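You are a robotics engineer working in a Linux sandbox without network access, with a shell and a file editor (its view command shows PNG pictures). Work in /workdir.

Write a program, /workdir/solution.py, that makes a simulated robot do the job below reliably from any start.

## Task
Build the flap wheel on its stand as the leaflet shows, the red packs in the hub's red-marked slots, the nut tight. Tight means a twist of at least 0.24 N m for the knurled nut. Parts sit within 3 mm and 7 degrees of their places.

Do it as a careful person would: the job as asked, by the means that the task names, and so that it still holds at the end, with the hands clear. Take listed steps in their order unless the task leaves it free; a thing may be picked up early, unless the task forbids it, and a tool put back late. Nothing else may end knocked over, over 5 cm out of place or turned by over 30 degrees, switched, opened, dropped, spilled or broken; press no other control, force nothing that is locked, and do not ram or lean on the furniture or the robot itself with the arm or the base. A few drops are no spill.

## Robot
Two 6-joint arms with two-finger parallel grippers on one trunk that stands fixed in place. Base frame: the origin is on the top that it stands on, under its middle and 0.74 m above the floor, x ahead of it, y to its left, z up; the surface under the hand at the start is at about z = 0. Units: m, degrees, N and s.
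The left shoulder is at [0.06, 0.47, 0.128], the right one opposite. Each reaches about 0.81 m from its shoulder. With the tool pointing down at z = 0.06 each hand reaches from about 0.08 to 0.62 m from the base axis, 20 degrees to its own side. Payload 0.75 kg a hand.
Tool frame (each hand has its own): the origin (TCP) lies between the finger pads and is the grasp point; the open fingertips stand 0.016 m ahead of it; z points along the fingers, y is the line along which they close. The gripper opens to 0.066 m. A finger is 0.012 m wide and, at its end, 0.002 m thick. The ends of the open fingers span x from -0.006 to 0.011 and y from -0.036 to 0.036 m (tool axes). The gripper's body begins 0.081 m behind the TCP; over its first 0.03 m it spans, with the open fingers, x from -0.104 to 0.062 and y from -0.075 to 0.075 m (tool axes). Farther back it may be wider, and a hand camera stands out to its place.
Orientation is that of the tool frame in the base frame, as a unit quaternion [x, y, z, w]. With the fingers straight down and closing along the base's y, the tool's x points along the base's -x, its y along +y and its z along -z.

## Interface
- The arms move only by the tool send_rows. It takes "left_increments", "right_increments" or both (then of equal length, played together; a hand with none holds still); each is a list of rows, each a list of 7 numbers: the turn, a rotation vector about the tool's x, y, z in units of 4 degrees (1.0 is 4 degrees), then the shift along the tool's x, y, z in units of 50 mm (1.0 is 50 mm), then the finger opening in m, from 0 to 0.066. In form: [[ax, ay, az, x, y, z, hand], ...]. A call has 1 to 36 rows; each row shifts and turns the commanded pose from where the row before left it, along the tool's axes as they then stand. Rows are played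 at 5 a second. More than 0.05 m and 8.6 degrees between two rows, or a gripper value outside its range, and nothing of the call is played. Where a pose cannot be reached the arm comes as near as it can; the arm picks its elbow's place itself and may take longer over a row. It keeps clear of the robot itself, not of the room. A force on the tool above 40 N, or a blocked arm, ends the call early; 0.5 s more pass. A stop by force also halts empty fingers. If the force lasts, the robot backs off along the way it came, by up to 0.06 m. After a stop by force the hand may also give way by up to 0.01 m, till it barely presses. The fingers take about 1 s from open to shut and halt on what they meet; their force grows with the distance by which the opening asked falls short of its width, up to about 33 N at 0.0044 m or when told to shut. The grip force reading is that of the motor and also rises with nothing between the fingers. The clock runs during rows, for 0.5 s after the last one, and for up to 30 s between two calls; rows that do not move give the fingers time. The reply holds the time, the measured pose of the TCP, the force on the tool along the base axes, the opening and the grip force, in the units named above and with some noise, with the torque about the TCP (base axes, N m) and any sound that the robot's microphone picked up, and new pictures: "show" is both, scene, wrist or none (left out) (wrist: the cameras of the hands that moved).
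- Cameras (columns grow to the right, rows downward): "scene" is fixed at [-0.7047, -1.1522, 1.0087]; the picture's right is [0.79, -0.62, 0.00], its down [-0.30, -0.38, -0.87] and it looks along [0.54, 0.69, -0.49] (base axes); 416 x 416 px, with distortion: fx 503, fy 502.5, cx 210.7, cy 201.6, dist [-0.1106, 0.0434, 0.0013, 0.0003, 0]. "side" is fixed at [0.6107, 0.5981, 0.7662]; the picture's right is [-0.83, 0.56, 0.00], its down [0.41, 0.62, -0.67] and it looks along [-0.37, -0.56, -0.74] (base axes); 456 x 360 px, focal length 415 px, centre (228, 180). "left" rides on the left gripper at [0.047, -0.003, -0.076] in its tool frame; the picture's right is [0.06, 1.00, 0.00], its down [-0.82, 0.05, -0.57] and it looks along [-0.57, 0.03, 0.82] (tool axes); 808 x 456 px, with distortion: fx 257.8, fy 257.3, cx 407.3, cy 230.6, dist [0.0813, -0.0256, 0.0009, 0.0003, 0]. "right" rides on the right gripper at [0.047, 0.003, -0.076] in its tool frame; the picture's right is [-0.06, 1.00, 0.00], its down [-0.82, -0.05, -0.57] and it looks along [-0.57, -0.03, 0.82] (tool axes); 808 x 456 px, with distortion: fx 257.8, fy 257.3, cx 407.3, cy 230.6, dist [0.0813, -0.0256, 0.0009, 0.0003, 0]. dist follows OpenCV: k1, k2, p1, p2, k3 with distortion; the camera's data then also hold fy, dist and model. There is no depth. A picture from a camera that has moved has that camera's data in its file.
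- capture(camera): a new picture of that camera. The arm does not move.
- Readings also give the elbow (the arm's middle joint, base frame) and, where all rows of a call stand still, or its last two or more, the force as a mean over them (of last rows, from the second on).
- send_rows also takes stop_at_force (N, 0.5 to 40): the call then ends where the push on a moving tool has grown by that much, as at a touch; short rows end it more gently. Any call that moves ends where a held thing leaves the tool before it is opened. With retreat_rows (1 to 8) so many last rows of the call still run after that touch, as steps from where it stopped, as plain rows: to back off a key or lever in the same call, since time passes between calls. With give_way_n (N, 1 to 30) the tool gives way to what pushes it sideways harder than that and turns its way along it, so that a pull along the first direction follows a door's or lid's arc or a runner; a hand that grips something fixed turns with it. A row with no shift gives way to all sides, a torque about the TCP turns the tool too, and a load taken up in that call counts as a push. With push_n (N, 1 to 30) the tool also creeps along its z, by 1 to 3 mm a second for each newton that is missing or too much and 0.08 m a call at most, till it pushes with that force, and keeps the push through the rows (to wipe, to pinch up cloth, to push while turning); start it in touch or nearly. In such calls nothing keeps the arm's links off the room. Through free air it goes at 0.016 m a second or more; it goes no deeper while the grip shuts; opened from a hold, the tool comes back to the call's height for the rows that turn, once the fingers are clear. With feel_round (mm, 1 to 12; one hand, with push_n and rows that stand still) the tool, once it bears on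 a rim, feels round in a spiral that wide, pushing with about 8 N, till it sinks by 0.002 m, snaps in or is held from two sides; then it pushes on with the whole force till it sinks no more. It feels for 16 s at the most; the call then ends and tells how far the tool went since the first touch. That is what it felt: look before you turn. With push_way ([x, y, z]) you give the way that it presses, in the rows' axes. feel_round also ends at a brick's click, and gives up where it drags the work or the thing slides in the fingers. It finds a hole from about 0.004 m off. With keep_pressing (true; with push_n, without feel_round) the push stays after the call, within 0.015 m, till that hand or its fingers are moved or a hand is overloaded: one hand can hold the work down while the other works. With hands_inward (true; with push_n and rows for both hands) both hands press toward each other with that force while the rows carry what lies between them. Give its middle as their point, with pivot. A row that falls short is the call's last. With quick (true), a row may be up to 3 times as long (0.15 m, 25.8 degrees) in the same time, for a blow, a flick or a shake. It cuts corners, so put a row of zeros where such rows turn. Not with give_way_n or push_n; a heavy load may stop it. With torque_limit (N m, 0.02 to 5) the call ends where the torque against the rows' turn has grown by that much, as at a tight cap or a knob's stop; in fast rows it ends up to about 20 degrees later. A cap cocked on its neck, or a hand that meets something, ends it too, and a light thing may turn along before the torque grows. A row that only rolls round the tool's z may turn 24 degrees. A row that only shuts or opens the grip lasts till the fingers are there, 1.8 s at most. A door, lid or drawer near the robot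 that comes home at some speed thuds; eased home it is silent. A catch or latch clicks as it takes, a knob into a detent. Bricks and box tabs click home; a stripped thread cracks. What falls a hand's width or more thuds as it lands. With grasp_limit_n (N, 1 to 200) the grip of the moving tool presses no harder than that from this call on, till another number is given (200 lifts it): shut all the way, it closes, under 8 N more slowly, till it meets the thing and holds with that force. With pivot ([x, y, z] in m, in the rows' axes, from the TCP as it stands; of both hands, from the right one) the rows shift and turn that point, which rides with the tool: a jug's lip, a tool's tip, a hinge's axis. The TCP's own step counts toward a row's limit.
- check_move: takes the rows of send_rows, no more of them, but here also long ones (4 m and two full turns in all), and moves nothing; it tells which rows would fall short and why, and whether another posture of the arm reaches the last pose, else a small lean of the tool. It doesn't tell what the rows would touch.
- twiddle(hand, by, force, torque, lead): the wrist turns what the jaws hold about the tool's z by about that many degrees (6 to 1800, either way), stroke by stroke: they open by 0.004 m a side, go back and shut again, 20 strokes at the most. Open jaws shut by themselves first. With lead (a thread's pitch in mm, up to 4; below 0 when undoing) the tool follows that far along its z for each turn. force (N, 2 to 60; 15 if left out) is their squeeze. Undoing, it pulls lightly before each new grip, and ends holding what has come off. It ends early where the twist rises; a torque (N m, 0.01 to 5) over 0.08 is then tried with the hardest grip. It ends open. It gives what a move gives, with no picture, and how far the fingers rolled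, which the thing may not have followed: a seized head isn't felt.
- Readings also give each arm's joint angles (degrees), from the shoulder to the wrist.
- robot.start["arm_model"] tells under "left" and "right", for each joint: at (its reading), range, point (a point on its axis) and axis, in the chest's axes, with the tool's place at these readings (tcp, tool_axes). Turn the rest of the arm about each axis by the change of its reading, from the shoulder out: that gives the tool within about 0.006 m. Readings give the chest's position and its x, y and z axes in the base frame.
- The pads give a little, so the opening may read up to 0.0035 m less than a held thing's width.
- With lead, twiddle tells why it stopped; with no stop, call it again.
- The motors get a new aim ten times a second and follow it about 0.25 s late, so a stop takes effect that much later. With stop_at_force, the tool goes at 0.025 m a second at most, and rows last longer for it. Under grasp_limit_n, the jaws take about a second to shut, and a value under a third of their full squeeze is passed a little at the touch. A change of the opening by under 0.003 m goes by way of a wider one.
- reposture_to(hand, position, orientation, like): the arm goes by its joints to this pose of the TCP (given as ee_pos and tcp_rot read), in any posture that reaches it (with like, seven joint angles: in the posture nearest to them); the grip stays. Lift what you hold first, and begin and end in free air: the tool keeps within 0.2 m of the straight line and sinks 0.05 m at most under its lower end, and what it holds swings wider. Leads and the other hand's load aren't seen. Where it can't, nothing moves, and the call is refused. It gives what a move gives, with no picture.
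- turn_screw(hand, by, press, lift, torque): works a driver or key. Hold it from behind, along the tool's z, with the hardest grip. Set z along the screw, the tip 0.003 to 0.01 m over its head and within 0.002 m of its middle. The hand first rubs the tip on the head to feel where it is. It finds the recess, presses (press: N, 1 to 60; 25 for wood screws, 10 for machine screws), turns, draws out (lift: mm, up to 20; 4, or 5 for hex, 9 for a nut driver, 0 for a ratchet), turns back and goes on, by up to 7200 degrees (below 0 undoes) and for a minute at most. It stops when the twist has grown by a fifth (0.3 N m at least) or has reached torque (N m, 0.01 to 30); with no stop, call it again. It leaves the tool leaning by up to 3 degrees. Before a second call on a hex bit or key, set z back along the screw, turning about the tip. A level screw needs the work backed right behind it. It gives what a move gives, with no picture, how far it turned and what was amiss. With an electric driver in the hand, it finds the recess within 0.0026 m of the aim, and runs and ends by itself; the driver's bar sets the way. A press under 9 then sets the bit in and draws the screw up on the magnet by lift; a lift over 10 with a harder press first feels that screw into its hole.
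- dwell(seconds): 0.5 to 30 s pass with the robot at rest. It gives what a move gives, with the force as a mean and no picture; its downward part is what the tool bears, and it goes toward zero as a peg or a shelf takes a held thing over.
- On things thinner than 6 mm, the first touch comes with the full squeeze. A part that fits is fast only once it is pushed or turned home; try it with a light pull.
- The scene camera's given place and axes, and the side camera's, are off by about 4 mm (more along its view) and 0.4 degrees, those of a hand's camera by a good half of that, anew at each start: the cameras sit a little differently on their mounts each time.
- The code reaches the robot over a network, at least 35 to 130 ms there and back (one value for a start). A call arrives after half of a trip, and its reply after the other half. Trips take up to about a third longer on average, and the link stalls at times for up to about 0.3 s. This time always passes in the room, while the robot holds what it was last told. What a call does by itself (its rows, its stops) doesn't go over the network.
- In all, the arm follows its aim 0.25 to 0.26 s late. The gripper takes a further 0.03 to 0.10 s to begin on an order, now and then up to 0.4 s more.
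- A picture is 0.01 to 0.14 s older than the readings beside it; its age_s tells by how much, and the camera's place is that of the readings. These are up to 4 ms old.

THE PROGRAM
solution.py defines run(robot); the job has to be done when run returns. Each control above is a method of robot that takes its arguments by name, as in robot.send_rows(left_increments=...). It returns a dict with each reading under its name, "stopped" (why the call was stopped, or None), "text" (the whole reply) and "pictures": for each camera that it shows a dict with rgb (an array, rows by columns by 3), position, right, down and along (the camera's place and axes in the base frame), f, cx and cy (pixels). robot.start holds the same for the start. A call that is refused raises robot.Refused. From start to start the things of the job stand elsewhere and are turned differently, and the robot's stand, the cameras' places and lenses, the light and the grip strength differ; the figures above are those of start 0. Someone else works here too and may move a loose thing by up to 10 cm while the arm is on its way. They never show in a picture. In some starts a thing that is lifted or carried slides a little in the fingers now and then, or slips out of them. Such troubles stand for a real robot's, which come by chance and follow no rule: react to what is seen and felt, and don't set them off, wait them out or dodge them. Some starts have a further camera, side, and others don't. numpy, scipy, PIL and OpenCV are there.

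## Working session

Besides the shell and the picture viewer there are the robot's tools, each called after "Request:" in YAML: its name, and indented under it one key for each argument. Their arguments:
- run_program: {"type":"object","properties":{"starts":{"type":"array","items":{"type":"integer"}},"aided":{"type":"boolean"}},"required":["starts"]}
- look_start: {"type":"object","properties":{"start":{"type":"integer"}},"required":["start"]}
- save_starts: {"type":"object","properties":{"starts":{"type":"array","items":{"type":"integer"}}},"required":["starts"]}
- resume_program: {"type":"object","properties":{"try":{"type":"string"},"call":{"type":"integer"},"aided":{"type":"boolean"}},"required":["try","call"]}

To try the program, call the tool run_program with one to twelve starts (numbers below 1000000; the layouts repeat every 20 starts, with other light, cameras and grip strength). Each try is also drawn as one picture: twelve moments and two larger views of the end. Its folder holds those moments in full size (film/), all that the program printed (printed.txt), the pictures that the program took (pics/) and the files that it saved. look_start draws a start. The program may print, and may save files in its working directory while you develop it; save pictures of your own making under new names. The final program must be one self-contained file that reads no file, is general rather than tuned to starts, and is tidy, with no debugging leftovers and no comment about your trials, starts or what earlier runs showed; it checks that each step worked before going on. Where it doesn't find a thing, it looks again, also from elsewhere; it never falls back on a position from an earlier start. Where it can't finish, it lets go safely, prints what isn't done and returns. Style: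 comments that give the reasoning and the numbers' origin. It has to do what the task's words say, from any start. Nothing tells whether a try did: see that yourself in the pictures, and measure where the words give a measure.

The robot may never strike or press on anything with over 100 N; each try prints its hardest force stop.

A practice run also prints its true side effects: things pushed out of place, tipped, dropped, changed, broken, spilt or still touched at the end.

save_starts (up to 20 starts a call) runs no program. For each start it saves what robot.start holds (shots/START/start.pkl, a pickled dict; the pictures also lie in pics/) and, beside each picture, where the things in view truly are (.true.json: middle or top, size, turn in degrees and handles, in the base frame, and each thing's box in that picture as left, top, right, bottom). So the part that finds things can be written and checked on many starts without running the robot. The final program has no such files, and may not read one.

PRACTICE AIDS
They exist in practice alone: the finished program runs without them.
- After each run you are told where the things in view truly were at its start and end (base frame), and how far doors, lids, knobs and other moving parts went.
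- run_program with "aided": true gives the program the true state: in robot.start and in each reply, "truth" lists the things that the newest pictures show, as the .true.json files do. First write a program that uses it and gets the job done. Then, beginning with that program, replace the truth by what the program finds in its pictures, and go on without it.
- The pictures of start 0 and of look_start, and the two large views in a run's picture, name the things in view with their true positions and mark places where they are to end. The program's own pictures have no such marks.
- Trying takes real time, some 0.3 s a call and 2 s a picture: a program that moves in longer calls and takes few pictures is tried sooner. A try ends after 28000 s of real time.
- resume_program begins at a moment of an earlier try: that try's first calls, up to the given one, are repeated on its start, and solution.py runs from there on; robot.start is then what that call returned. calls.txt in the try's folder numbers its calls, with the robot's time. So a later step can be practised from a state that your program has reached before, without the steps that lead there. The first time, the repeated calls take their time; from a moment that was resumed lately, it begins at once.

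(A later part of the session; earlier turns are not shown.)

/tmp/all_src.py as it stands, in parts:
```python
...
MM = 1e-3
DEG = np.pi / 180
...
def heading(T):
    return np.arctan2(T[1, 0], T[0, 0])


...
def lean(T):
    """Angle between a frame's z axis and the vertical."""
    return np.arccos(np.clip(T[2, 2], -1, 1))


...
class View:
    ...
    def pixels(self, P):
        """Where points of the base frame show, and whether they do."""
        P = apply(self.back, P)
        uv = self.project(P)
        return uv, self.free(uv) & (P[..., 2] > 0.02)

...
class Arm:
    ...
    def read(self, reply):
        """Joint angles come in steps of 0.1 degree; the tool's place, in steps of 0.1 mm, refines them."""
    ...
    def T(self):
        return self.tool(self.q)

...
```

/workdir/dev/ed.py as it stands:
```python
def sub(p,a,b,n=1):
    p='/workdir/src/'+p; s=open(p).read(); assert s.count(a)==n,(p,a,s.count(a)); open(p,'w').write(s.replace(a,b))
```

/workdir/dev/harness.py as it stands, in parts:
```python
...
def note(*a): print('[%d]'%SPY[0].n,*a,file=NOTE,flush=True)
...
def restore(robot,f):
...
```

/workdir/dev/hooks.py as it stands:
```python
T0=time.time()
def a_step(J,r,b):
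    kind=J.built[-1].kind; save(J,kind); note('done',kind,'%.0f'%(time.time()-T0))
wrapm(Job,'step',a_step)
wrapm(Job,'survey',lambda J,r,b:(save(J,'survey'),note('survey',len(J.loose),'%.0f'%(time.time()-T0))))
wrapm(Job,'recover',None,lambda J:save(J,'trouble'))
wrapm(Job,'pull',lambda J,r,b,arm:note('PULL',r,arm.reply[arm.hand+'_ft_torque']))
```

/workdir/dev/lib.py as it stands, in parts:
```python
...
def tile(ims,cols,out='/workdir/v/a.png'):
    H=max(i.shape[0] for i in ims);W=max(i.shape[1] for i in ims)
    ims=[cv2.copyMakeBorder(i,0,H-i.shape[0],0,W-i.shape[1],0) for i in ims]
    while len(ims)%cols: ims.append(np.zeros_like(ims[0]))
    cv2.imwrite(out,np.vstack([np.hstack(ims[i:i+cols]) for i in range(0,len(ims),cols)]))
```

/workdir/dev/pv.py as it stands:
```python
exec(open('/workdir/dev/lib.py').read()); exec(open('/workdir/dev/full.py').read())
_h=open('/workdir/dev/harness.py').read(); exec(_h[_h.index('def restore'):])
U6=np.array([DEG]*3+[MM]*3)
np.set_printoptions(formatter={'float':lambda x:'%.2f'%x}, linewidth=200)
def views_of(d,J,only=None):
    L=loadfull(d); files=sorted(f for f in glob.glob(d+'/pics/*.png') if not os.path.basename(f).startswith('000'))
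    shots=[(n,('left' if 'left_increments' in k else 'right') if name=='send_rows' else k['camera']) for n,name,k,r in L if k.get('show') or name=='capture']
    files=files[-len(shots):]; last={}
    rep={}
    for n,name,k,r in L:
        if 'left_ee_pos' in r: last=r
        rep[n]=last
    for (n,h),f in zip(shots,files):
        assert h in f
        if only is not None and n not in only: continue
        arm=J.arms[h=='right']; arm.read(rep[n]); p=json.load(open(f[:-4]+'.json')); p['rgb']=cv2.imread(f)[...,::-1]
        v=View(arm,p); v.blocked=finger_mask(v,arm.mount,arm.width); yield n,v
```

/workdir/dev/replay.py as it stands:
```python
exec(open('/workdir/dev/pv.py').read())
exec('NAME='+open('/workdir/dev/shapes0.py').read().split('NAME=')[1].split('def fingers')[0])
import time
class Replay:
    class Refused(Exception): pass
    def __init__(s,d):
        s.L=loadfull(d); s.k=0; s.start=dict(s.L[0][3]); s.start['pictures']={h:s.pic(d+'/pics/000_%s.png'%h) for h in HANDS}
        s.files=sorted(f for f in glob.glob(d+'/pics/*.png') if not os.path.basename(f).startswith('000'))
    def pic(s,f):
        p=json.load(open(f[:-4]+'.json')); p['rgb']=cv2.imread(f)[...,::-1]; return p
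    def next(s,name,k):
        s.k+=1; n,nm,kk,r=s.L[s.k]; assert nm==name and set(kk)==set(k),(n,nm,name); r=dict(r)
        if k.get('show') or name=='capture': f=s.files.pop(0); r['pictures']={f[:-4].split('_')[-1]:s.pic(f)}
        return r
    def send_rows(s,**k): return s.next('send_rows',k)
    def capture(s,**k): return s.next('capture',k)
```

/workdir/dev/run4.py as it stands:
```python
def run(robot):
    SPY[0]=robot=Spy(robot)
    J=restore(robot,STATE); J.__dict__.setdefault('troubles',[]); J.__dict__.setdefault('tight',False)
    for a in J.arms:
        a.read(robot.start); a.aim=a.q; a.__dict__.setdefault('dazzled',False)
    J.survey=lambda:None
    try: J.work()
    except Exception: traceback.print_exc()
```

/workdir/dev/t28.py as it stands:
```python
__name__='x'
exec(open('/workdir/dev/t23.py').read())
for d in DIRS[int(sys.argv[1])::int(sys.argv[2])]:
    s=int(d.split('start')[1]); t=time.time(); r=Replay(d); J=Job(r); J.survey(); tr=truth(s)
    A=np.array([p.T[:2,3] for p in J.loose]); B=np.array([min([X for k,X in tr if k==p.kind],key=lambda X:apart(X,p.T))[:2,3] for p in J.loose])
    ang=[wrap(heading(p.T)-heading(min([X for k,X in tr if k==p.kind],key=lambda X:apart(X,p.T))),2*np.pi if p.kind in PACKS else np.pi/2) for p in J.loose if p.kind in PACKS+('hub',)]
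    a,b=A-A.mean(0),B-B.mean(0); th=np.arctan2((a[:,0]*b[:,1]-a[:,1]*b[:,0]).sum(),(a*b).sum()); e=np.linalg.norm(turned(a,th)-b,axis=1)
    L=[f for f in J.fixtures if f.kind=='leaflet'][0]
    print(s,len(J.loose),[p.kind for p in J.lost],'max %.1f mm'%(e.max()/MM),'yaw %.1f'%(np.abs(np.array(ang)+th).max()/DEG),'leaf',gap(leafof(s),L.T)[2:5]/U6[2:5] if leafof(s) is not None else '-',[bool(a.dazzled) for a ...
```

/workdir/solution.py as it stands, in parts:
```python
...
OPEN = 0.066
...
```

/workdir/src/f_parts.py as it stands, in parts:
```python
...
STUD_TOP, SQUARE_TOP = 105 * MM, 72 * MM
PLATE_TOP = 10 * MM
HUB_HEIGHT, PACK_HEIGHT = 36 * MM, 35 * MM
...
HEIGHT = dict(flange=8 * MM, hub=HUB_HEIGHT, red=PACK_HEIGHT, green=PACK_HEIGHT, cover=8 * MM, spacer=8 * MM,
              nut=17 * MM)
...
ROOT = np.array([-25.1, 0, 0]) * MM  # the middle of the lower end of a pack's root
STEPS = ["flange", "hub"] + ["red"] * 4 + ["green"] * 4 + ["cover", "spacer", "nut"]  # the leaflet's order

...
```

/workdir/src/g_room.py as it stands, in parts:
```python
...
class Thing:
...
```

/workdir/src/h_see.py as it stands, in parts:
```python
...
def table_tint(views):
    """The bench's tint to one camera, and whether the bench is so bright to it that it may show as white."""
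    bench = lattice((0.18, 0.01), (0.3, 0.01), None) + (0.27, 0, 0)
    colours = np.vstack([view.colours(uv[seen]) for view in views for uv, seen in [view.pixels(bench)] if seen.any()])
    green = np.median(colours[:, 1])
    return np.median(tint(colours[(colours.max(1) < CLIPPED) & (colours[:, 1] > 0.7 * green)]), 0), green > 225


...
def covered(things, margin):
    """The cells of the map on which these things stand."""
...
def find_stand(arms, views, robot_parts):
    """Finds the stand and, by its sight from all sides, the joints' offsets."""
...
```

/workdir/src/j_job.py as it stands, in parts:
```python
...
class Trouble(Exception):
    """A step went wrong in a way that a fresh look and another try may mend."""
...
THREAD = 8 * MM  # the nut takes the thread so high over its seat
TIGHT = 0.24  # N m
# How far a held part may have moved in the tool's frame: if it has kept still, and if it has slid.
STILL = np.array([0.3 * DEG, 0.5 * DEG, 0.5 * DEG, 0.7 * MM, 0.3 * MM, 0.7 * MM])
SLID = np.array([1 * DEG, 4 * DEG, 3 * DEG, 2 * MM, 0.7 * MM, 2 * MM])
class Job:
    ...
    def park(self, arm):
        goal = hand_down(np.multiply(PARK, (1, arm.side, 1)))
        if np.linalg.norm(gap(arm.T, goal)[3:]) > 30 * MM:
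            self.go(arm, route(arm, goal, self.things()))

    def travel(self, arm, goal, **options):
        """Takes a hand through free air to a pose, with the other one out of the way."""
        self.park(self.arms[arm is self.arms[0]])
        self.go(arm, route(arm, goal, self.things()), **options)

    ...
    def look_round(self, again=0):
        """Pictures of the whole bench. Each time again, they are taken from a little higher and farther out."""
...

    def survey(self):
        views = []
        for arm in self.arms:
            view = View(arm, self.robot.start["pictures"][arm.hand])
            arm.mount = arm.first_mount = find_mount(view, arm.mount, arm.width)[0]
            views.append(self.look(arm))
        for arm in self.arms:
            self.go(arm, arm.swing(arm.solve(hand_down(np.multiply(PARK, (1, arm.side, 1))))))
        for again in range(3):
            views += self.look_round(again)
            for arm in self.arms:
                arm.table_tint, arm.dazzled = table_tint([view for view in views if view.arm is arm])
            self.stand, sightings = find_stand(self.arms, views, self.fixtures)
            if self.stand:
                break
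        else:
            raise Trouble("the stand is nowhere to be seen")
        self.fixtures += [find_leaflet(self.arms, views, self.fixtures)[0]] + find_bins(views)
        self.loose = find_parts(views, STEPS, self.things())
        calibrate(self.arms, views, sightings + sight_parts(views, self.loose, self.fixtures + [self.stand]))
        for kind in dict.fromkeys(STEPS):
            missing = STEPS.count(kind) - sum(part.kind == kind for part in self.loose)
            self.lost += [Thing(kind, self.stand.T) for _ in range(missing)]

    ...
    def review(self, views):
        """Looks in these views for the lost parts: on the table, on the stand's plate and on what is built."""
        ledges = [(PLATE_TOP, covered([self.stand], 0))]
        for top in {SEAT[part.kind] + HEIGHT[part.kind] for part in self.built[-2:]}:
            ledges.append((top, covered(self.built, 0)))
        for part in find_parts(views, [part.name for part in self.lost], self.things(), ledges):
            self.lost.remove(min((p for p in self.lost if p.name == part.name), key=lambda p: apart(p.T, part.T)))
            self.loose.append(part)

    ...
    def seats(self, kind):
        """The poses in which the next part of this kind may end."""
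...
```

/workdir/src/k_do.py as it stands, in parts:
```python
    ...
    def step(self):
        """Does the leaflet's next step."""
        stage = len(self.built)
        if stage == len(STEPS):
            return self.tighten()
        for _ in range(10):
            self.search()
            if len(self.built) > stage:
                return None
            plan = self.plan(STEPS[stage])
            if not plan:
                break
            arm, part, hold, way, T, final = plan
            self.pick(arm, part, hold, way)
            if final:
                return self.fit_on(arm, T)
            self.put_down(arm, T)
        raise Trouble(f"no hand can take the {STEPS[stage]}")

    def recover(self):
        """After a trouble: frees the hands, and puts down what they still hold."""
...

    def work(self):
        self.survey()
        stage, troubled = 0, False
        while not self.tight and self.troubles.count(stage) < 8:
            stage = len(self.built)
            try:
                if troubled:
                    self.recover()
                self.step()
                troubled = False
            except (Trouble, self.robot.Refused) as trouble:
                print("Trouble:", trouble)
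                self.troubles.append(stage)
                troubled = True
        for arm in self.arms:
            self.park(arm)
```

```bash
cd /workdir && cat > /tmp/e3.py <<'EOF'
exec(open('/workdir/dev/ed.py').read())
sub('j_job.py','''        """Looks in these views for the lost parts: on the table, on the stand's plate and on what is built."""
        ledges = [(PLATE_TOP, covered([self.stand], 0))]
''','''        """Looks for the lost parts: on the table, on the stand's plate or a flat part, and on what is built."""
        flat = [part for part in self.loose if HEIGHT[part.kind] < PLATE_TOP]
        ledges = [(PLATE_TOP, covered([self.stand] + flat, 0))]
''')
sub('f_parts.py','PLATE_TOP = 10 * MM','PLATE_TOP = 9.4 * MM')
EOF
python3 /tmp/e3.py; cat > dev/t32.py <<'EOF'
exec(open('/workdir/dev/replay.py').read())
d='/workdir/runs/027_start11'; r=Replay(d); J=Job(r); J.survey()
J.loose=[p for p in J.loose if p.kind not in('red','flange','hub') and not (p.kind=='green' and 0)]
J.built=[Thing('flange',J.seats('flange')[0]),Thing('hub',J.seats('hub')[0])]
J.built.append(Thing('red',min(J.seats('red'),key=lambda T:np.hypot(T[0,3]-.245,T[1,3]-.046))))
_c=candidates
def candidates(*a):
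    for w,p in _c(*a):
        if w>.12: print('   ',p.kind,'%.2f'%w,p.T[:3,3]*100,'yaw %.0f lean %.0f'%(heading(p.T)/DEG,lean(p.T)/DEG))
        yield w,p
for rng in (range(263,290),range(96,101),range(234,240)):
    V=[v for n,v in views_of(d,J,rng)]; t=time.time()
    J.lost=[Thing('red',np.eye(4)) for _ in range(3)]; keep=list(J.loose); J.review(V)
    print(len(V),'%.0fs'%(time.time()-t),[(p.kind,p.T[:3,3]*100) for p in J.loose if p not in keep]); J.loose=keep
EOF
python3 dev/t32.py 2>&1 | head -60
```

```text
    red 0.16 [32.29 36.55 0.00] yaw 76 lean 0
    red 0.55 [29.59 25.61 0.94] yaw 38 lean 0
    root up red 0.25 [32.17 35.59 0.00] yaw 59 lean 0
    root up red 0.27 [49.66 30.35 0.00] yaw -146 lean 0
    root up red 0.17 [49.42 30.20 0.12] yaw 34 lean 3
    root up red 0.32 [30.32 26.16 -0.10] yaw -147 lean 3
    root down red 0.45 [32.34 35.55 0.00] yaw -112 lean 0
    root down red 0.23 [49.66 30.77 -0.33] yaw -144 lean 22
26 19s [('red', array([29.59, 25.61, 0.94])), ('root down red', array([32.34, 35.55, 0.00])), ('root up red', array([49.66, 30.35, 0.00]))]
    red 0.16 [32.11 35.01 0.00] yaw -120 lean 0
    red 0.54 [18.51 30.15 0.00] yaw 59 lean 0
    red 0.52 [6.95 32.96 0.00] yaw 45 lean 0
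    red 0.20 [8.58 34.56 0.00] yaw -29 lean 0
    red 0.35 [18.51 30.15 0.00] yaw 59 lean 0
    flat red 0.13 [17.18 32.09 0.00] yaw 62 lean 0
    flat red 0.24 [4.69 33.44 0.00] yaw -16 lean 0
    flat red 0.14 [6.78 34.89 0.00] yaw 151 lean 0
    root up red 0.31 [32.44 35.41 0.00] yaw 61 lean 0
    root up red 0.23 [20.12 30.59 0.00] yaw -117 lean 0
    root up red 0.12 [7.89 32.04 0.00] yaw 82 lean 0
    root up red 0.16 [32.20 35.56 0.00] yaw 58 lean 0
    root down red 0.47 [32.35 35.56 0.00] yaw -112 lean 0
    root down red 0.27 [19.30 30.98 0.00] yaw -120 lean 0
    root down red 0.20 [8.38 33.51 0.00] yaw 69 lean 0
    root down red 0.23 [32.35 35.62 -0.25] yaw -111 lean 0
3 7s [('red', array([18.51, 30.15, 0.00])), ('red', array([6.95, 32.96, 0.00])), ('root down red', array([32.35, 35.56, 0.00]))]
    red 0.18 [32.72 36.47 0.00] yaw -119 lean 0
    red 0.15 [50.39 31.25 0.00] yaw 168 lean 0
    red 0.14 [32.97 36.37 0.00] yaw 60 lean 0
    red 0.50 [29.53 25.60 0.94] yaw 38 lean 0
    flat red 0.17 [50.67 30.21 0.00] yaw 62 lean 0
    root up red 0.42 [49.58 30.31 0.00] yaw -146 lean 0
    root up red 0.14 [32.00 35.67 0.00] yaw 61 lean 0
    root up red 0.32 [49.58 30.32 0.00] yaw 34 lean 0
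    root down red 0.47 [32.35 35.58 0.00] yaw 68 lean 0
    root down red 0.33 [32.33 35.55 0.08] yaw -112 lean 0
    root down red 0.15 [28.56 25.06 0.94] yaw -129 lean 0
3 9s [('red', array([29.53, 25.60, 0.94])), ('root down red', array([32.35, 35.58, 0.00])), ('root up red', array([49.58, 30.31, 0.00]))]
```

```bash
cd /workdir && nproc && (for i in 0 1 2 3; do OMP_NUM_THREADS=1 python3 dev/t28.py $i 4 > /tmp/t28_$i.txt 2>&1 & done; wait; cat /tmp/t28_*.txt | cut -c1-120 | head -30); (cat src/*.py dev/harness.py dev/hooks.py dev/run5.py; echo "MOST,WHICH,P_CARRY,P_SMALL=4,PACKS,.5,.04") > solution.py
```

```text
2
14 13 [] max 1.3 mm yaw 1.8 leaf [-0.04 11.10 -4.09] [False, True] 41 s
51 13 [] max 0.7 mm yaw 0.7 leaf - [False, False] 33 s
90 13 [] max 1.3 mm yaw 0.6 leaf [0.41 9.17 -1.30] [False, False] 31 s
26 13 [] max 1.0 mm yaw 0.6 leaf [-0.51 6.44 -1.95] [False, False] 39 s
37 13 [] max 0.8 mm yaw 1.1 leaf - [False, False] 36 s
21 13 [] max 1.1 mm yaw 0.5 leaf [0.60 4.81 6.64] [False, False] 38 s
60 13 [] max 1.6 mm yaw 1.5 leaf [-0.08 3.04 -2.09] [True, False] 38 s
93 13 [] max 0.9 mm yaw 1.1 leaf [0.64 0.24 2.79] [False, True] 37 s
32 13 [] max 1.0 mm yaw 0.9 leaf [-0.92 -0.28 -8.05] [False, False] 35 s
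38 13 [] max 0.9 mm yaw 1.0 leaf [-0.01 -0.61 0.42] [False, False] 34 s
39 13 [] max 2.0 mm yaw 1.5 leaf [0.66 9.09 -1.11] [False, False] 31 s
69 13 [] max 1.8 mm yaw 0.8 leaf [-0.22 6.20 -5.60] [False, False] 35 s
22 13 [] max 1.1 mm yaw 1.0 leaf [0.29 3.26 3.42] [False, False] 40 s
35 13 [] max 1.1 mm yaw 1.3 leaf [-0.01 4.34 3.41] [False, False] 34 s
47 13 [] max 1.1 mm yaw 1.6 leaf [-1.62 10.58 -13.15] [False, False] 36 s
44 13 [] max 0.8 mm yaw 0.6 leaf [0.49 -3.43 4.70] [False, False] 37 s
83 13 [] max 1.9 mm yaw 1.0 leaf [0.33 12.09 -4.76] [False, False] 35 s
25 13 [] max 0.9 mm yaw 0.8 leaf [1.21 5.92 5.71] [False, False] 37 s
36 13 [] max 1.3 mm yaw 0.9 leaf - [False, False] 37 s
68 13 [] max 1.2 mm yaw 0.5 leaf [-0.29 4.53 0.68] [False, False] 34 s
```

```bash
cd /workdir && cat > /tmp/e4.py <<'EOF'
exec(open('/workdir/dev/ed.py').read())
sub('j_job.py','''    def survey(self):
        views = []
''','''    def survey(self):
        """Finds the cameras' mounts, the arms' errors and all things on the bench."""
        views = []
''')
sub('j_job.py','''        for again in range(3):
            views += self.look_round(again)
            for arm in self.arms:
                arm.table_tint, arm.dazzled = table_tint([view for view in views if view.arm is arm])
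            self.stand, sightings = find_stand(self.arms, views, self.fixtures)
            if self.stand:
                break
        else:
            raise Trouble("the stand is nowhere to be seen")
''','''        for again in range(len(self.troubles) + 1)[-2:]:
            views += self.look_round(again)
        for arm in self.arms:
            arm.table_tint, arm.dazzled = table_tint([view for view in views if view.arm is arm])
        self.stand, sightings = find_stand(self.arms, views, self.fixtures)
        if not self.stand:
            raise Trouble("the stand is nowhere to be seen")
''')
s=open('/workdir/src/k_do.py').read()
s=s[:s.index('    def work(self):')]+'''    def leave(self):
        self.recover()
        for arm in self.arms:
            self.park(arm)

    def attempt(self, *actions):
        """True if the actions went through without trouble."""
        try:
            for action in actions:
                action()
        except (Trouble, self.robot.Refused) as trouble:
            print("Trouble:", trouble)
            self.troubles.append(len(self.built))
            return False
        return True

    def work(self):
        """Goes through the steps, each with some tries, and leaves the hands empty and clear in any case."""
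        while not self.tight and self.troubles.count(len(self.built)) < TRIES:
            self.attempt(self.recover, self.step) if self.troubles else self.attempt(self.step)
        any(self.attempt(self.leave) for _ in range(3))
'''
open('/workdir/src/k_do.py','w').write(s)
EOF
python3 /tmp/e4.py; grep -n "troubles" src/*.py
```

```text
src/j_job.py:35:        self.troubles = []  # for each, how many parts had been fitted
src/j_job.py:109:        for again in range(len(self.troubles) + 1)[-2:]:
src/j_job.py:160:        kind, again = STEPS[stage], self.troubles.count(stage)
src/k_do.py:294:            self.troubles.append(len(self.built))
src/k_do.py:300:        while not self.tight and self.troubles.count(len(self.built)) < TRIES:
src/k_do.py:301:            self.attempt(self.recover, self.step) if self.troubles else self.attempt(self.step)
```

```bash
cd /workdir && cat > /tmp/e5.py <<'EOF'
exec(open('/workdir/dev/ed.py').read())
s=open('/workdir/src/k_do.py').read()
s=s[:s.index('    def leave(self):')]+'''    def attempt(self, action):
        """Acts, after freeing the hands if the last attempt failed. True if that went without trouble."""
        try:
            if self.troubled:
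                self.recover()
            action()
            self.troubled = False
        except (Trouble, self.robot.Refused, ValueError, cv2.error) as trouble:  # a fit may break down, too
            print("Trouble:", trouble)
            self.troubles.append(len(self.built))
            self.troubled = True
        return not self.troubled

    def work(self):
        """Goes through the steps, with some tries for each, and leaves the hands empty and clear in any case."""
        while not self.tight and self.troubles.count(len(self.built)) < TRIES:
            self.attempt(self.step)
        for _ in range(TRIES):
            if self.attempt(self.park_both):
                break
        left = [f"fit the {kind}" for kind in STEPS[len(self.built):]] + ["tighten the nut"]
        print("The wheel is built and its nut is tight." if self.tight else "Not done: " + ", ".join(left) + ".")


def run(robot):
    Job(robot).work()
'''
open('/workdir/src/k_do.py','w').write(s)
sub('k_do.py','''        stage = len(self.built)
        if stage == len(STEPS):
''','''        stage = len(self.built)
        if not self.stand:
            return self.survey()
        if stage == len(STEPS):
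''')
sub('j_job.py','''        self.troubles = []  # for each, how many parts had been fitted
''','''        self.troubles = []  # for each, how many parts had been fitted
        self.troubled = False
''')
sub('j_job.py','''TIGHT = 0.24  # N m
''','''TIGHT = 0.24  # N m
TRIES = 8  # for each step
''')
sub('j_job.py','''    def travel(self, arm, goal, **options):''','''    def park_both(self):
        for arm in self.arms:
            self.park(arm)

    def travel(self, arm, goal, **options):''')
sub('j_job.py','''        for arm in self.arms:
            arm.grip = OPEN
            self.park(self.arms[arm is self.arms[0]])
            self.park(arm)
''','''        for arm in self.arms:
            arm.grip = OPEN
            self.park_both()
''')
sub('j_job.py','''        for again in range(len(self.troubles) + 1)[-2:]:
            views += self.look_round(again)
''','''        views += self.look_round()
        if self.troubles:
            views += self.look_round(len(self.troubles))
''')
sub('f_parts.py','''"red"] * 4''','''"red"] * 4''')
EOF
python3 /tmp/e5.py
python3 - <<'EOF'
p='/workdir/dev/hooks.py'; s=open(p).read()
s=s.replace("    kind=J.built[-1].kind;","    if not J.built: return\n    kind=J.built[-1].kind;")
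s+='''_att=Job.attempt
def _attempt(J,action):
    def act():
        try: action()
        except (ValueError,cv2.error): note('TROUBLE BUG',traceback.format_exc()[-600:]); traceback.print_exc(); raise
    return _att(J,act)
Job.attempt=_attempt
'''
open(p,'w').write(s)
p='/workdir/dev/run4.py'; s=open(p).read()
s=s.replace("    J.survey=lambda:None\n","    J.troubled='trouble' in STATE\n"); open(p,'w').write(s)
EOF
(cat src/*.py dev/harness.py dev/hooks.py dev/run5.py; echo "MOST,WHICH,P_CARRY,P_SMALL=4,PACKS,.5,.04") > solution.py; python3 -m pyflakes solution.py 2>&1 | head -5; OMP_NUM_THREADS=1 python3 dev/t28.py 0 20 2>&1 | tail -3
```

```text
python3.13: No module named pyflakes
14 13 [] max 1.3 mm yaw 1.8 leaf [-0.04 11.10 -4.09] [False, True] 19 s
```

Request:
run_program:
  starts: [11,5,8]
  aided: true

```text
start 11: the program ran to its end; ended at 1264 s after 462 calls; force stops 0; side effects: none; picture: runs/028_start11/film.png
truly, at the start (base frame, m): steel flange middle [0.339, 0.051, 0.004], turned 15.0 degrees; slotted hub middle [0.326, -0.076, 0.018], turned -27.0 degrees; red flap pack middle [0.186, 0.301, 0.018], turned 58.0 degrees; green flap pack middle [0.207, 0.215, 0.018], turned -32.0 degrees; red flap pack middle [0.123, 0.235, 0.018], turned -22.0 degrees; green flap pack middle [0.242, -0.168, 0.018], turned -147.0 degrees; red flap pack middle [0.329, 0.359, 0.018], turned -122.0 degrees; green flap pack middle [0.34, 0.13, 0.018], turned 124.0 degrees; red flap pack middle [0.07, 0.33, 0.018], turned 44.0 degrees; green flap pack middle [0.099, -0.192, 0.018], turned -27.0 degrees; blue cover plate middle [0.303, 0.253, 0.004], turned 2.0 degrees; black spacer middle [-0.015, -0.088, 0.004], turned 21.0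 degrees; knurled nut middle [0.082, 0.097, 0.009], turned 89.0 degrees; parts bin middle [0.53, -0.47, 0.063], turned -90.0 degrees; wire brush middle [0.56, 0.57, 0.02], turned -82.0 degrees
truly, at the end (base frame, m): steel flange middle [0.246, 0.09, 0.034], turned 107.0 degrees; slotted hub middle [0.245, 0.09, 0.056], turned 0.0 degrees; red flap pack middle [0.201, 0.089, 0.055], turned 180.0 degrees; green flap pack middle [0.275, 0.059, 0.055], turned -45.0 degrees; red flap pack middle [0.245, 0.046, 0.055], turned -90.0 degrees; green flap pack middle [0.276, 0.12, 0.055], turned 45.0 degrees; red flap pack middle [0.289, 0.09, 0.055], turned 1.0 degrees; green flap pack middle [0.215, 0.121, 0.055], turned 135.0 degrees; red flap pack middle [0.245, 0.133, 0.055], turned 90.0 degrees; green flap pack middle [0.214, 0.059, 0.055], turned -135.0 degrees; blue cover plate middle [0.245, 0.089, 0.078], turned 18.0 degrees; black spacer middle [0.245, 0.09, 0.086], turned 54.0 degrees; knurled nut middle [0.245, 0.09, 0.098], turned 101.0 degrees; parts bin middle [0.53, -0.47, 0.063], turned -90.0 degrees; wire brush middle [0.56, 0.57, 0.02], turned -82.0 degrees
Trouble: the red has slipped out of the fingers
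Trouble: a pose was out of reach
Trouble: a pose was out of reach
Trouble: the flat red has slipped out of the fingers
Trouble: the flat red has slipped out of the fingers
Trouble: the flat red has slipped out of the fingers
The wheel is built and its nut is tight.
time 1737 cpu 106

start 5: the program ran to its end; ended at 768 s after 249 calls; force stops 0; side effects: none; picture: runs/028_start5/film.png
truly, at the start (base frame, m): steel flange middle [0.128, 0.285, 0.004], turned 64.0 degrees; slotted hub middle [0.132, -0.32, 0.018], turned 137.0 degrees; red flap pack middle [0.17, 0.123, 0.018], turned -129.0 degrees; green flap pack middle [0.209, -0.33, 0.018], turned -105.0 degrees; red flap pack middle [0.3, 0.18, 0.018], turned 124.0 degrees; green flap pack middle [0.076, -0.109, 0.018], turned 32.0 degrees; red flap pack middle [0.403, 0.125, 0.018], turned 99.0 degrees; green flap pack middle [0.214, -0.207, 0.018], turned -174.0 degrees; red flap pack middle [0.342, 0.057, 0.018], turned -32.0 degrees; green flap pack middle [0.403, -0.236, 0.018], turned -89.0 degrees; blue cover plate middle [0.118, -0.028, 0.004], turned 84.0 degrees; black spacer middle [0.155, -0.115, 0.004], turned 86.0 degrees; knurled nut middle [0.343, -0.184, 0.009], turned 159.0 degrees; leaflet middle [0.561, -0.027, 0.133], turned -92.0 degrees
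truly, at the end (base frame, m): steel flange middle [0.245, -0.061, 0.034], turned 170.0 degrees; slotted hub middle [0.245, -0.06, 0.056], turned 180.0 degrees; red flap pack middle [0.248, -0.106, 0.018], turned 4.0 degrees; green flap pack middle [0.209, -0.33, 0.018], turned -105.0 degrees; red flap pack middle [0.201, -0.061, 0.055], turned 180.0 degrees; green flap pack middle [0.076, -0.109, 0.018], turned 32.0 degrees; red flap pack middle [0.288, -0.06, 0.055], turned 0.0 degrees; green flap pack middle [0.214, -0.207, 0.018], turned -174.0 degrees; red flap pack middle [0.245, -0.017, 0.055], turned 90.0 degrees; green flap pack middle [0.403, -0.236, 0.018], turned -89.0 degrees; blue cover plate middle [0.118, -0.028, 0.004], turned 84.0 degrees; black spacer middle [0.155, -0.115, 0.004], turned 86.0 degrees; knurled nut middle [0.343, -0.184, 0.009], turned 159.0 degrees; wire brush middle [0.56, 0.42, 0.02], turned -82.0 degrees; parts bin middle [0.53, -0.62, 0.063], turned -90.0 degrees
Trouble: a pose was out of reach
Trouble: the red has slipped out of the fingers
Trouble: the flat red has slipped out of the fingers
Trouble: the red has slipped out of the fingers
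Trouble: the red has slipped out of the fingers
Trouble: no hand can take the red
Trouble: no hand can take the red
Trouble: no hand can take the red
Trouble: no hand can take the red
Trouble: no hand can take the red
Trouble: no hand can take the red
Trouble: no hand can take the red
Trouble: no hand can take the red
Not done: fit the red, fit the green, fit the green, fit the green, fit the green, fit the cover, fit the spacer, fit the nut, tighten the nut.
time 1007 cpu 87

start 8: the program ran to its end; ended at 1023 s after 404 calls; force stops 0; side effects: none; picture: runs/028_start8/film.png
truly, at the start (base frame, m): steel flange middle [0.296, 0.15, 0.004], turned 13.0 degrees; slotted hub middle [0.377, -0.359, 0.018], turned 147.0 degrees; red flap pack middle [0.431, 0.272, 0.018], turned 25.0 degrees; green flap pack middle [0.4, -0.015, 0.018], turned -126.0 degrees; red flap pack middle [0.168, 0.05, 0.018], turned -151.0 degrees; green flap pack middle [0.162, -0.089, 0.018], turned 171.0 degrees; red flap pack middle [0.378, 0.091, 0.018], turned -22.0 degrees; green flap pack middle [0.34, -0.178, 0.018], turned 117.0 degrees; red flap pack middle [0.396, 0.165, 0.018], turned -66.0 degrees; green flap pack middle [0.144, -0.173, 0.018], turned 67.0 degrees; blue cover plate middle [0.148, 0.224, 0.004], turned 170.0 degrees; black spacer middle [0.174, 0.156, 0.004], turned -39.0 degrees; knurled nut middle [0.148, -0.009, 0.009], turned 24.0 degrees; leaflet middle [0.582, -0.061, 0.133], turned -96.0 degrees
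truly, at the end (base frame, m): steel flange middle [0.295, -0.01, 0.034], turned -1.0 degrees; slotted hub middle [0.295, -0.01, 0.056], turned -179.0 degrees; red flap pack middle [0.339, -0.01, 0.055], turned 1.0 degrees; green flap pack middle [0.326, 0.021, 0.055], turned 46.0 degrees; red flap pack middle [0.295, -0.053, 0.055], turned -89.0 degrees; green flap pack middle [0.265, -0.041, 0.055], turned -134.0 degrees; red flap pack middle [0.295, 0.034, 0.055], turned 91.0 degrees; green flap pack middle [0.264, 0.021, 0.055], turned 136.0 degrees; red flap pack middle [0.251, -0.01, 0.055], turned -179.0 degrees; green flap pack middle [0.326, -0.04, 0.055], turned -44.0 degrees; blue cover plate middle [0.295, -0.01, 0.078], turned -176.0 degrees; black spacer middle [0.295, -0.009, 0.086], turned -9.0 degrees; knurled nut middle [0.295, -0.01, 0.098], turned -31.0 degrees; parts bin middle [0.58, -0.57, 0.063], turned -90.0 degrees; wire brush middle [0.61, 0.47, 0.02], turned -82.0 degrees
Trouble: the red has slipped out of the fingers
Trouble: the red has slipped out of the fingers
Trouble: the red has slipped out of the fingers
Trouble: the red has slipped out of the fingers
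The wheel is built and its nut is tight.
time 1419 cpu 67
```

```bash
cd /workdir && for s in 11 5 8; do echo "== $s"; grep "STAGED\|review found\|TROUBLE\|PUT\|review lost \['" runs/028_start$s/notes.txt | cut -c1-150 | head -32; done; grep -h "out of reach" runs/028_start*/calls.log | sed 's/.*None//' | cut -c1-420 | head -4
```

```text
== 11
[43] PUT hub [13.50 -6.00]
[78] STAGED red row 10 way 357 z 46 r 40
[78] TROUBLE the red has slipped out of the fingers
[82] review found flat red [14.19 1.88 0.00] yaw -40 lean 0 r 127 TRUE (array([14.00, 1.90, 0.60]), 90)
[89] PUT flat red [44.68 32.52]
[90] TROUBLE a pose was out of reach
[90] PUT flat red [45.00 33.00]
[91] TROUBLE a pose was out of reach
[91] PUT flat red [45.00 33.00]
[93] STAGED flat red row 3 way 594 z 196 r 40
[93] TROUBLE the flat red has slipped out of the fingers
[118] review found flat red [22.51 -1.43 0.43] yaw 50 lean 14 r 108 TRUE (array([22.20, -1.60, 1.10]), 103)
[124] PUT flat red [44.96 32.43]
[126] STAGED flat red row 2 way 583 z 50 r 107
[126] TROUBLE the flat red has slipped out of the fingers
[153] review found flat red [23.65 -1.59 0.00] yaw 70 lean 0 r 108 TRUE (array([23.40, -1.70, 0.60]), 90)
[162] PUT flat red [45.00 33.00]
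[172] PUT flat red [11.07 19.54]
[174] STAGED flat red row 6 way 695 z 46 r 320
[174] TROUBLE the flat red has slipped out of the fingers
[201] review found flat red [38.00 27.21 0.00] yaw -159 lean 0 r 225 TRUE (array([38.10, 26.90, 0.60]), 90)
[206] PUT flat red [11.07 19.54]
[259] PUT red [45.00 34.50]
[314] PUT green [13.50 -6.00]
[341] PUT green [45.00 34.50]
[382] PUT spacer [12.00 -4.50]
== 5
[43] TROUBLE a pose was out of reach
[89] STAGED red row 9 way 291 z 48 r 63
[89] TROUBLE the red has slipped out of the fingers
[96] review found flat red [-0.05 16.42 0.00] yaw -174 lean 0 r 333 TRUE (array([0.10, 16.50, 0.60]), 90)
[101] PUT flat red [15.48 7.18]
[103] STAGED flat red row 22 way 530 z 47 r 252
[103] TROUBLE the flat red has slipped out of the fingers
[107] review found flat red [22.46 16.34 0.00] yaw 5 lean 0 r 222 TRUE (array([22.60, 16.10, 0.60]), 90)
[113] PUT flat red [10.25 -24.51]
[127] STAGED red row 21 way 400 z 47 r 35
[127] TROUBLE the red has slipped out of the fingers
[154] review found flat red [26.39 -11.09 1.40] yaw 5 lean 12 r 56 TRUE (array([24.80, -10.60, 1.80]), 86)
[162] STAGED red row 9 way 276 z 45 r 195
[162] TROUBLE the red has slipped out of the fingers
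[190] review found flat red [39.15 12.25 0.00] yaw -13 lean 0 r 231 TRUE (array([39.20, 11.70, 0.60]), 90)
[197] PUT flat red [10.02 7.18]
[226] PUT red [28.50 24.00]
[245] TROUBLE no hand can take the red
[246] TROUBLE no hand can take the red
[247] TROUBLE no hand can take the red
[248] TROUBLE no hand can take the red
[248] TROUBLE no hand can take the red
[248] TROUBLE no hand can take the red
[248] TROUBLE no hand can take the red
[248] TROUBLE no hand can take the red
== 8
[82] STAGED red row 2 way 36 z 72 r 51
[82] TROUBLE the red has slipped out of the fingers
[97] STAGED red row 9 way 399 z 48 r 143
[97] TROUBLE the red has slipped out of the fingers
[102] review found flat red [40.89 18.99 0.00] yaw 3 lean 0 r 229 TRUE (array([40.80, 18.90, 0.60]), 90)
[110] PUT flat red [30.48 34.82]
[123] STAGED red row 18 way 320 z 48 r 106
[123] TROUBLE the red has slipped out of the fingers
[128] review found red [33.33 13.50 0.00] yaw 51 lean 0 r 149 TRUE (array([33.30, 13.40, 1.80]), 0)
[160] STAGED red row 28 way 179 z 46 r 43
[160] TROUBLE the red has slipped out of the fingers
[166] review found flat red [24.76 11.76 0.00] yaw 170 lean 0 r 136 TRUE (array([24.70, 11.70, 0.60]), 90)
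[173] PUT flat red [24.25 -23.01]
[271] PUT green [37.50 34.50]
 ['left hand out of reach, approached as far as the arm can: row 7 (row 7: joint 5 at its end (1 is at the shoulder); short by 0.009 m and 0.0 degrees)']
 ['left hand out of reach, approached as far as the arm can: row 2 (row 2: joint 5 at its end (1 is at the shoulder); short by 0.007 m and 0.0 degrees)']
 ["right hand out of reach, approached as far as the arm can: row 3 (row 3: the arm would meet the robot's body; short by 0.005 m and 0.0 degrees)"]
```

View /workdir/runs/028_start5/film.png

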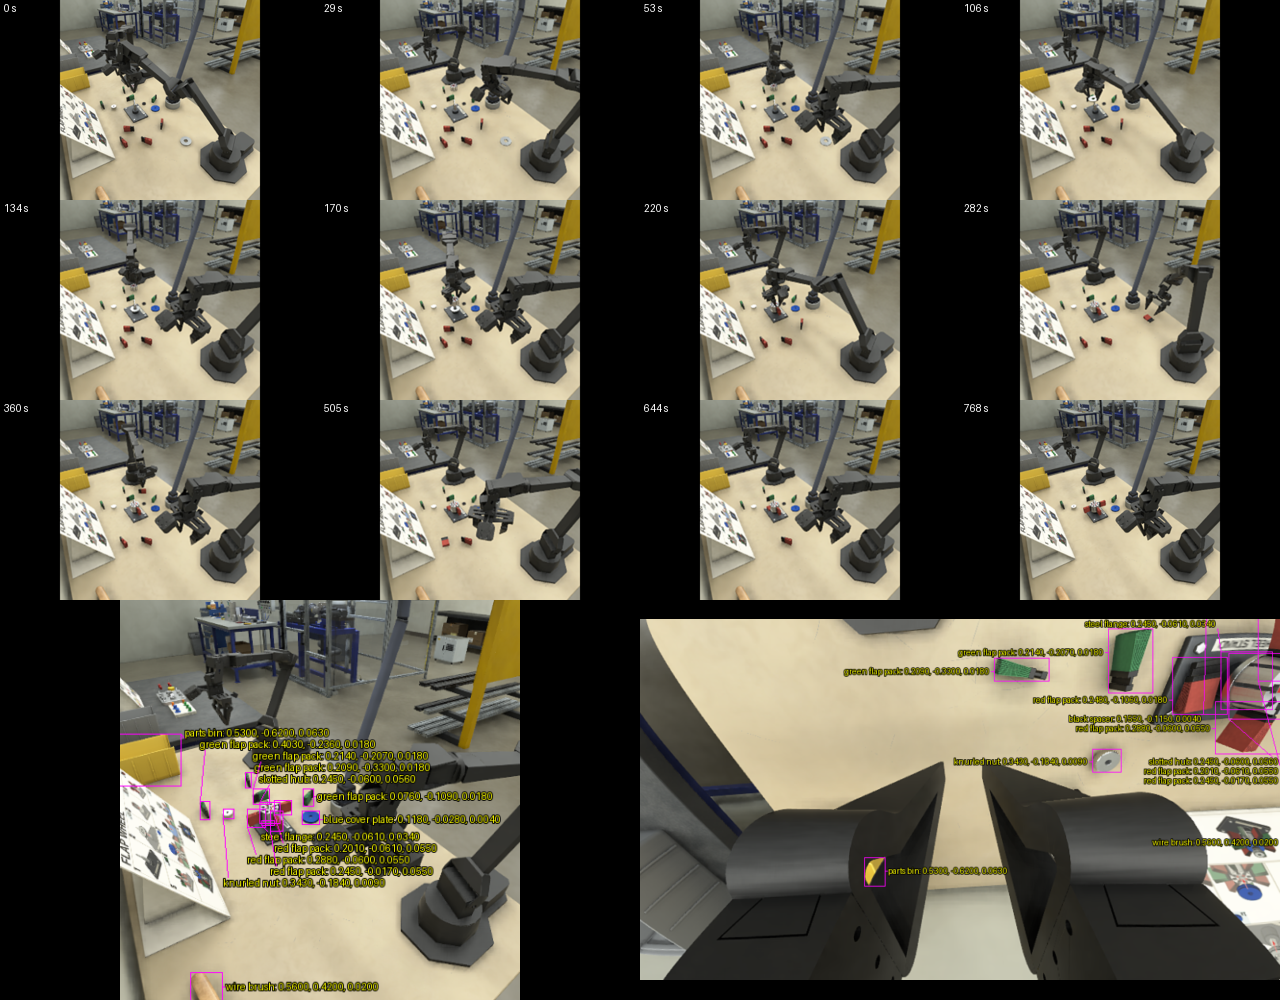

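```bash
cd /workdir && ls runs/028_start5/state* | xargs -n1 basename | tr '\n' ' '; cat > dev/t33.py <<'EOF'
exec(open('/workdir/dev/replay.py').read())
d='/workdir/runs/028_start5'; J=restore(None,d+'/state_trouble_0127.pkl')
_c=candidates
def candidates(*a):
    for w,p in _c(*a):
        if w>.1: print('   ',p.kind,'%.2f'%w,p.T[:3,3]*100,'yaw %.0f lean %.0f'%(heading(p.T)/DEG,lean(p.T)/DEG))
        yield w,p
lost=list(J.lost); print([(p.kind,p.T[:3,3]) for p in lost], J.stand.T[:2,3],heading(J.stand.T)/DEG,[(p.kind,p.T[:2,3]) for p in J.built])
ims=[]
for rng in (range(128,134),range(128,155)):
    V=[v for n,v in views_of(d,J,rng)]; t=time.time()
    J.lost=list(lost); keep=list(J.loose); J.review(V)
    print(len(V),'%.0fs'%(time.time()-t),[(p.kind,p.T[:3,3]*100) for p in J.loose if p not in keep]); J.loose=keep
c=np.array([.25,-.108,.015])
for v in V:
    uv,seen=v.pixels(c)
    if seen and len(ims)<12:
        x,y=uv.astype(int); im=cv2.getRectSubPix(v.rgb[...,::-1].copy(),(130,100),(float(x),float(y))); ims.append(cv2.resize(im,None,fx=2.4,fy=2.4,interpolation=cv2.INTER_CUBIC))
tile(ims,4)
EOF
python3 dev/t33.py 2>&1 | head -40
```

```text
state_flange_0039.pkl state_hub_0063.pkl state_red_0080.pkl state_red_0220.pkl state_red_0245.pkl state_survey_0022.pkl state_trouble_0043.pkl state_trouble_0089.pkl state_trouble_0103.pkl state_trouble_0127.pkl state_trouble_0162.pkl state_trouble_0245.pkl state_trouble_0246.pkl state_trouble_0247.pkl state_trouble_0248.pkl [('red', array([0.25, -0.08, 0.14]))] [0.25 -0.06] 0.9368086650019757 [('flange', array([0.25, -0.06])), ('hub', array([0.25, -0.06])), ('red', array([0.25, -0.01]))]
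3 1s []
    red 0.29 [24.72 -9.46 -0.83] yaw -80 lean 2
    red 0.24 [25.20 -9.92 -0.35] yaw 7 lean 28
    flat red 0.30 [26.39 -11.09 1.40] yaw 5 lean 12
    root up red 0.11 [27.54 -9.08 0.94] yaw 108 lean 0
    root down red 0.17 [26.12 -11.71 0.94] yaw 6 lean 0
23 12s [('flat red', array([26.39, -11.09, 1.40]))]
```

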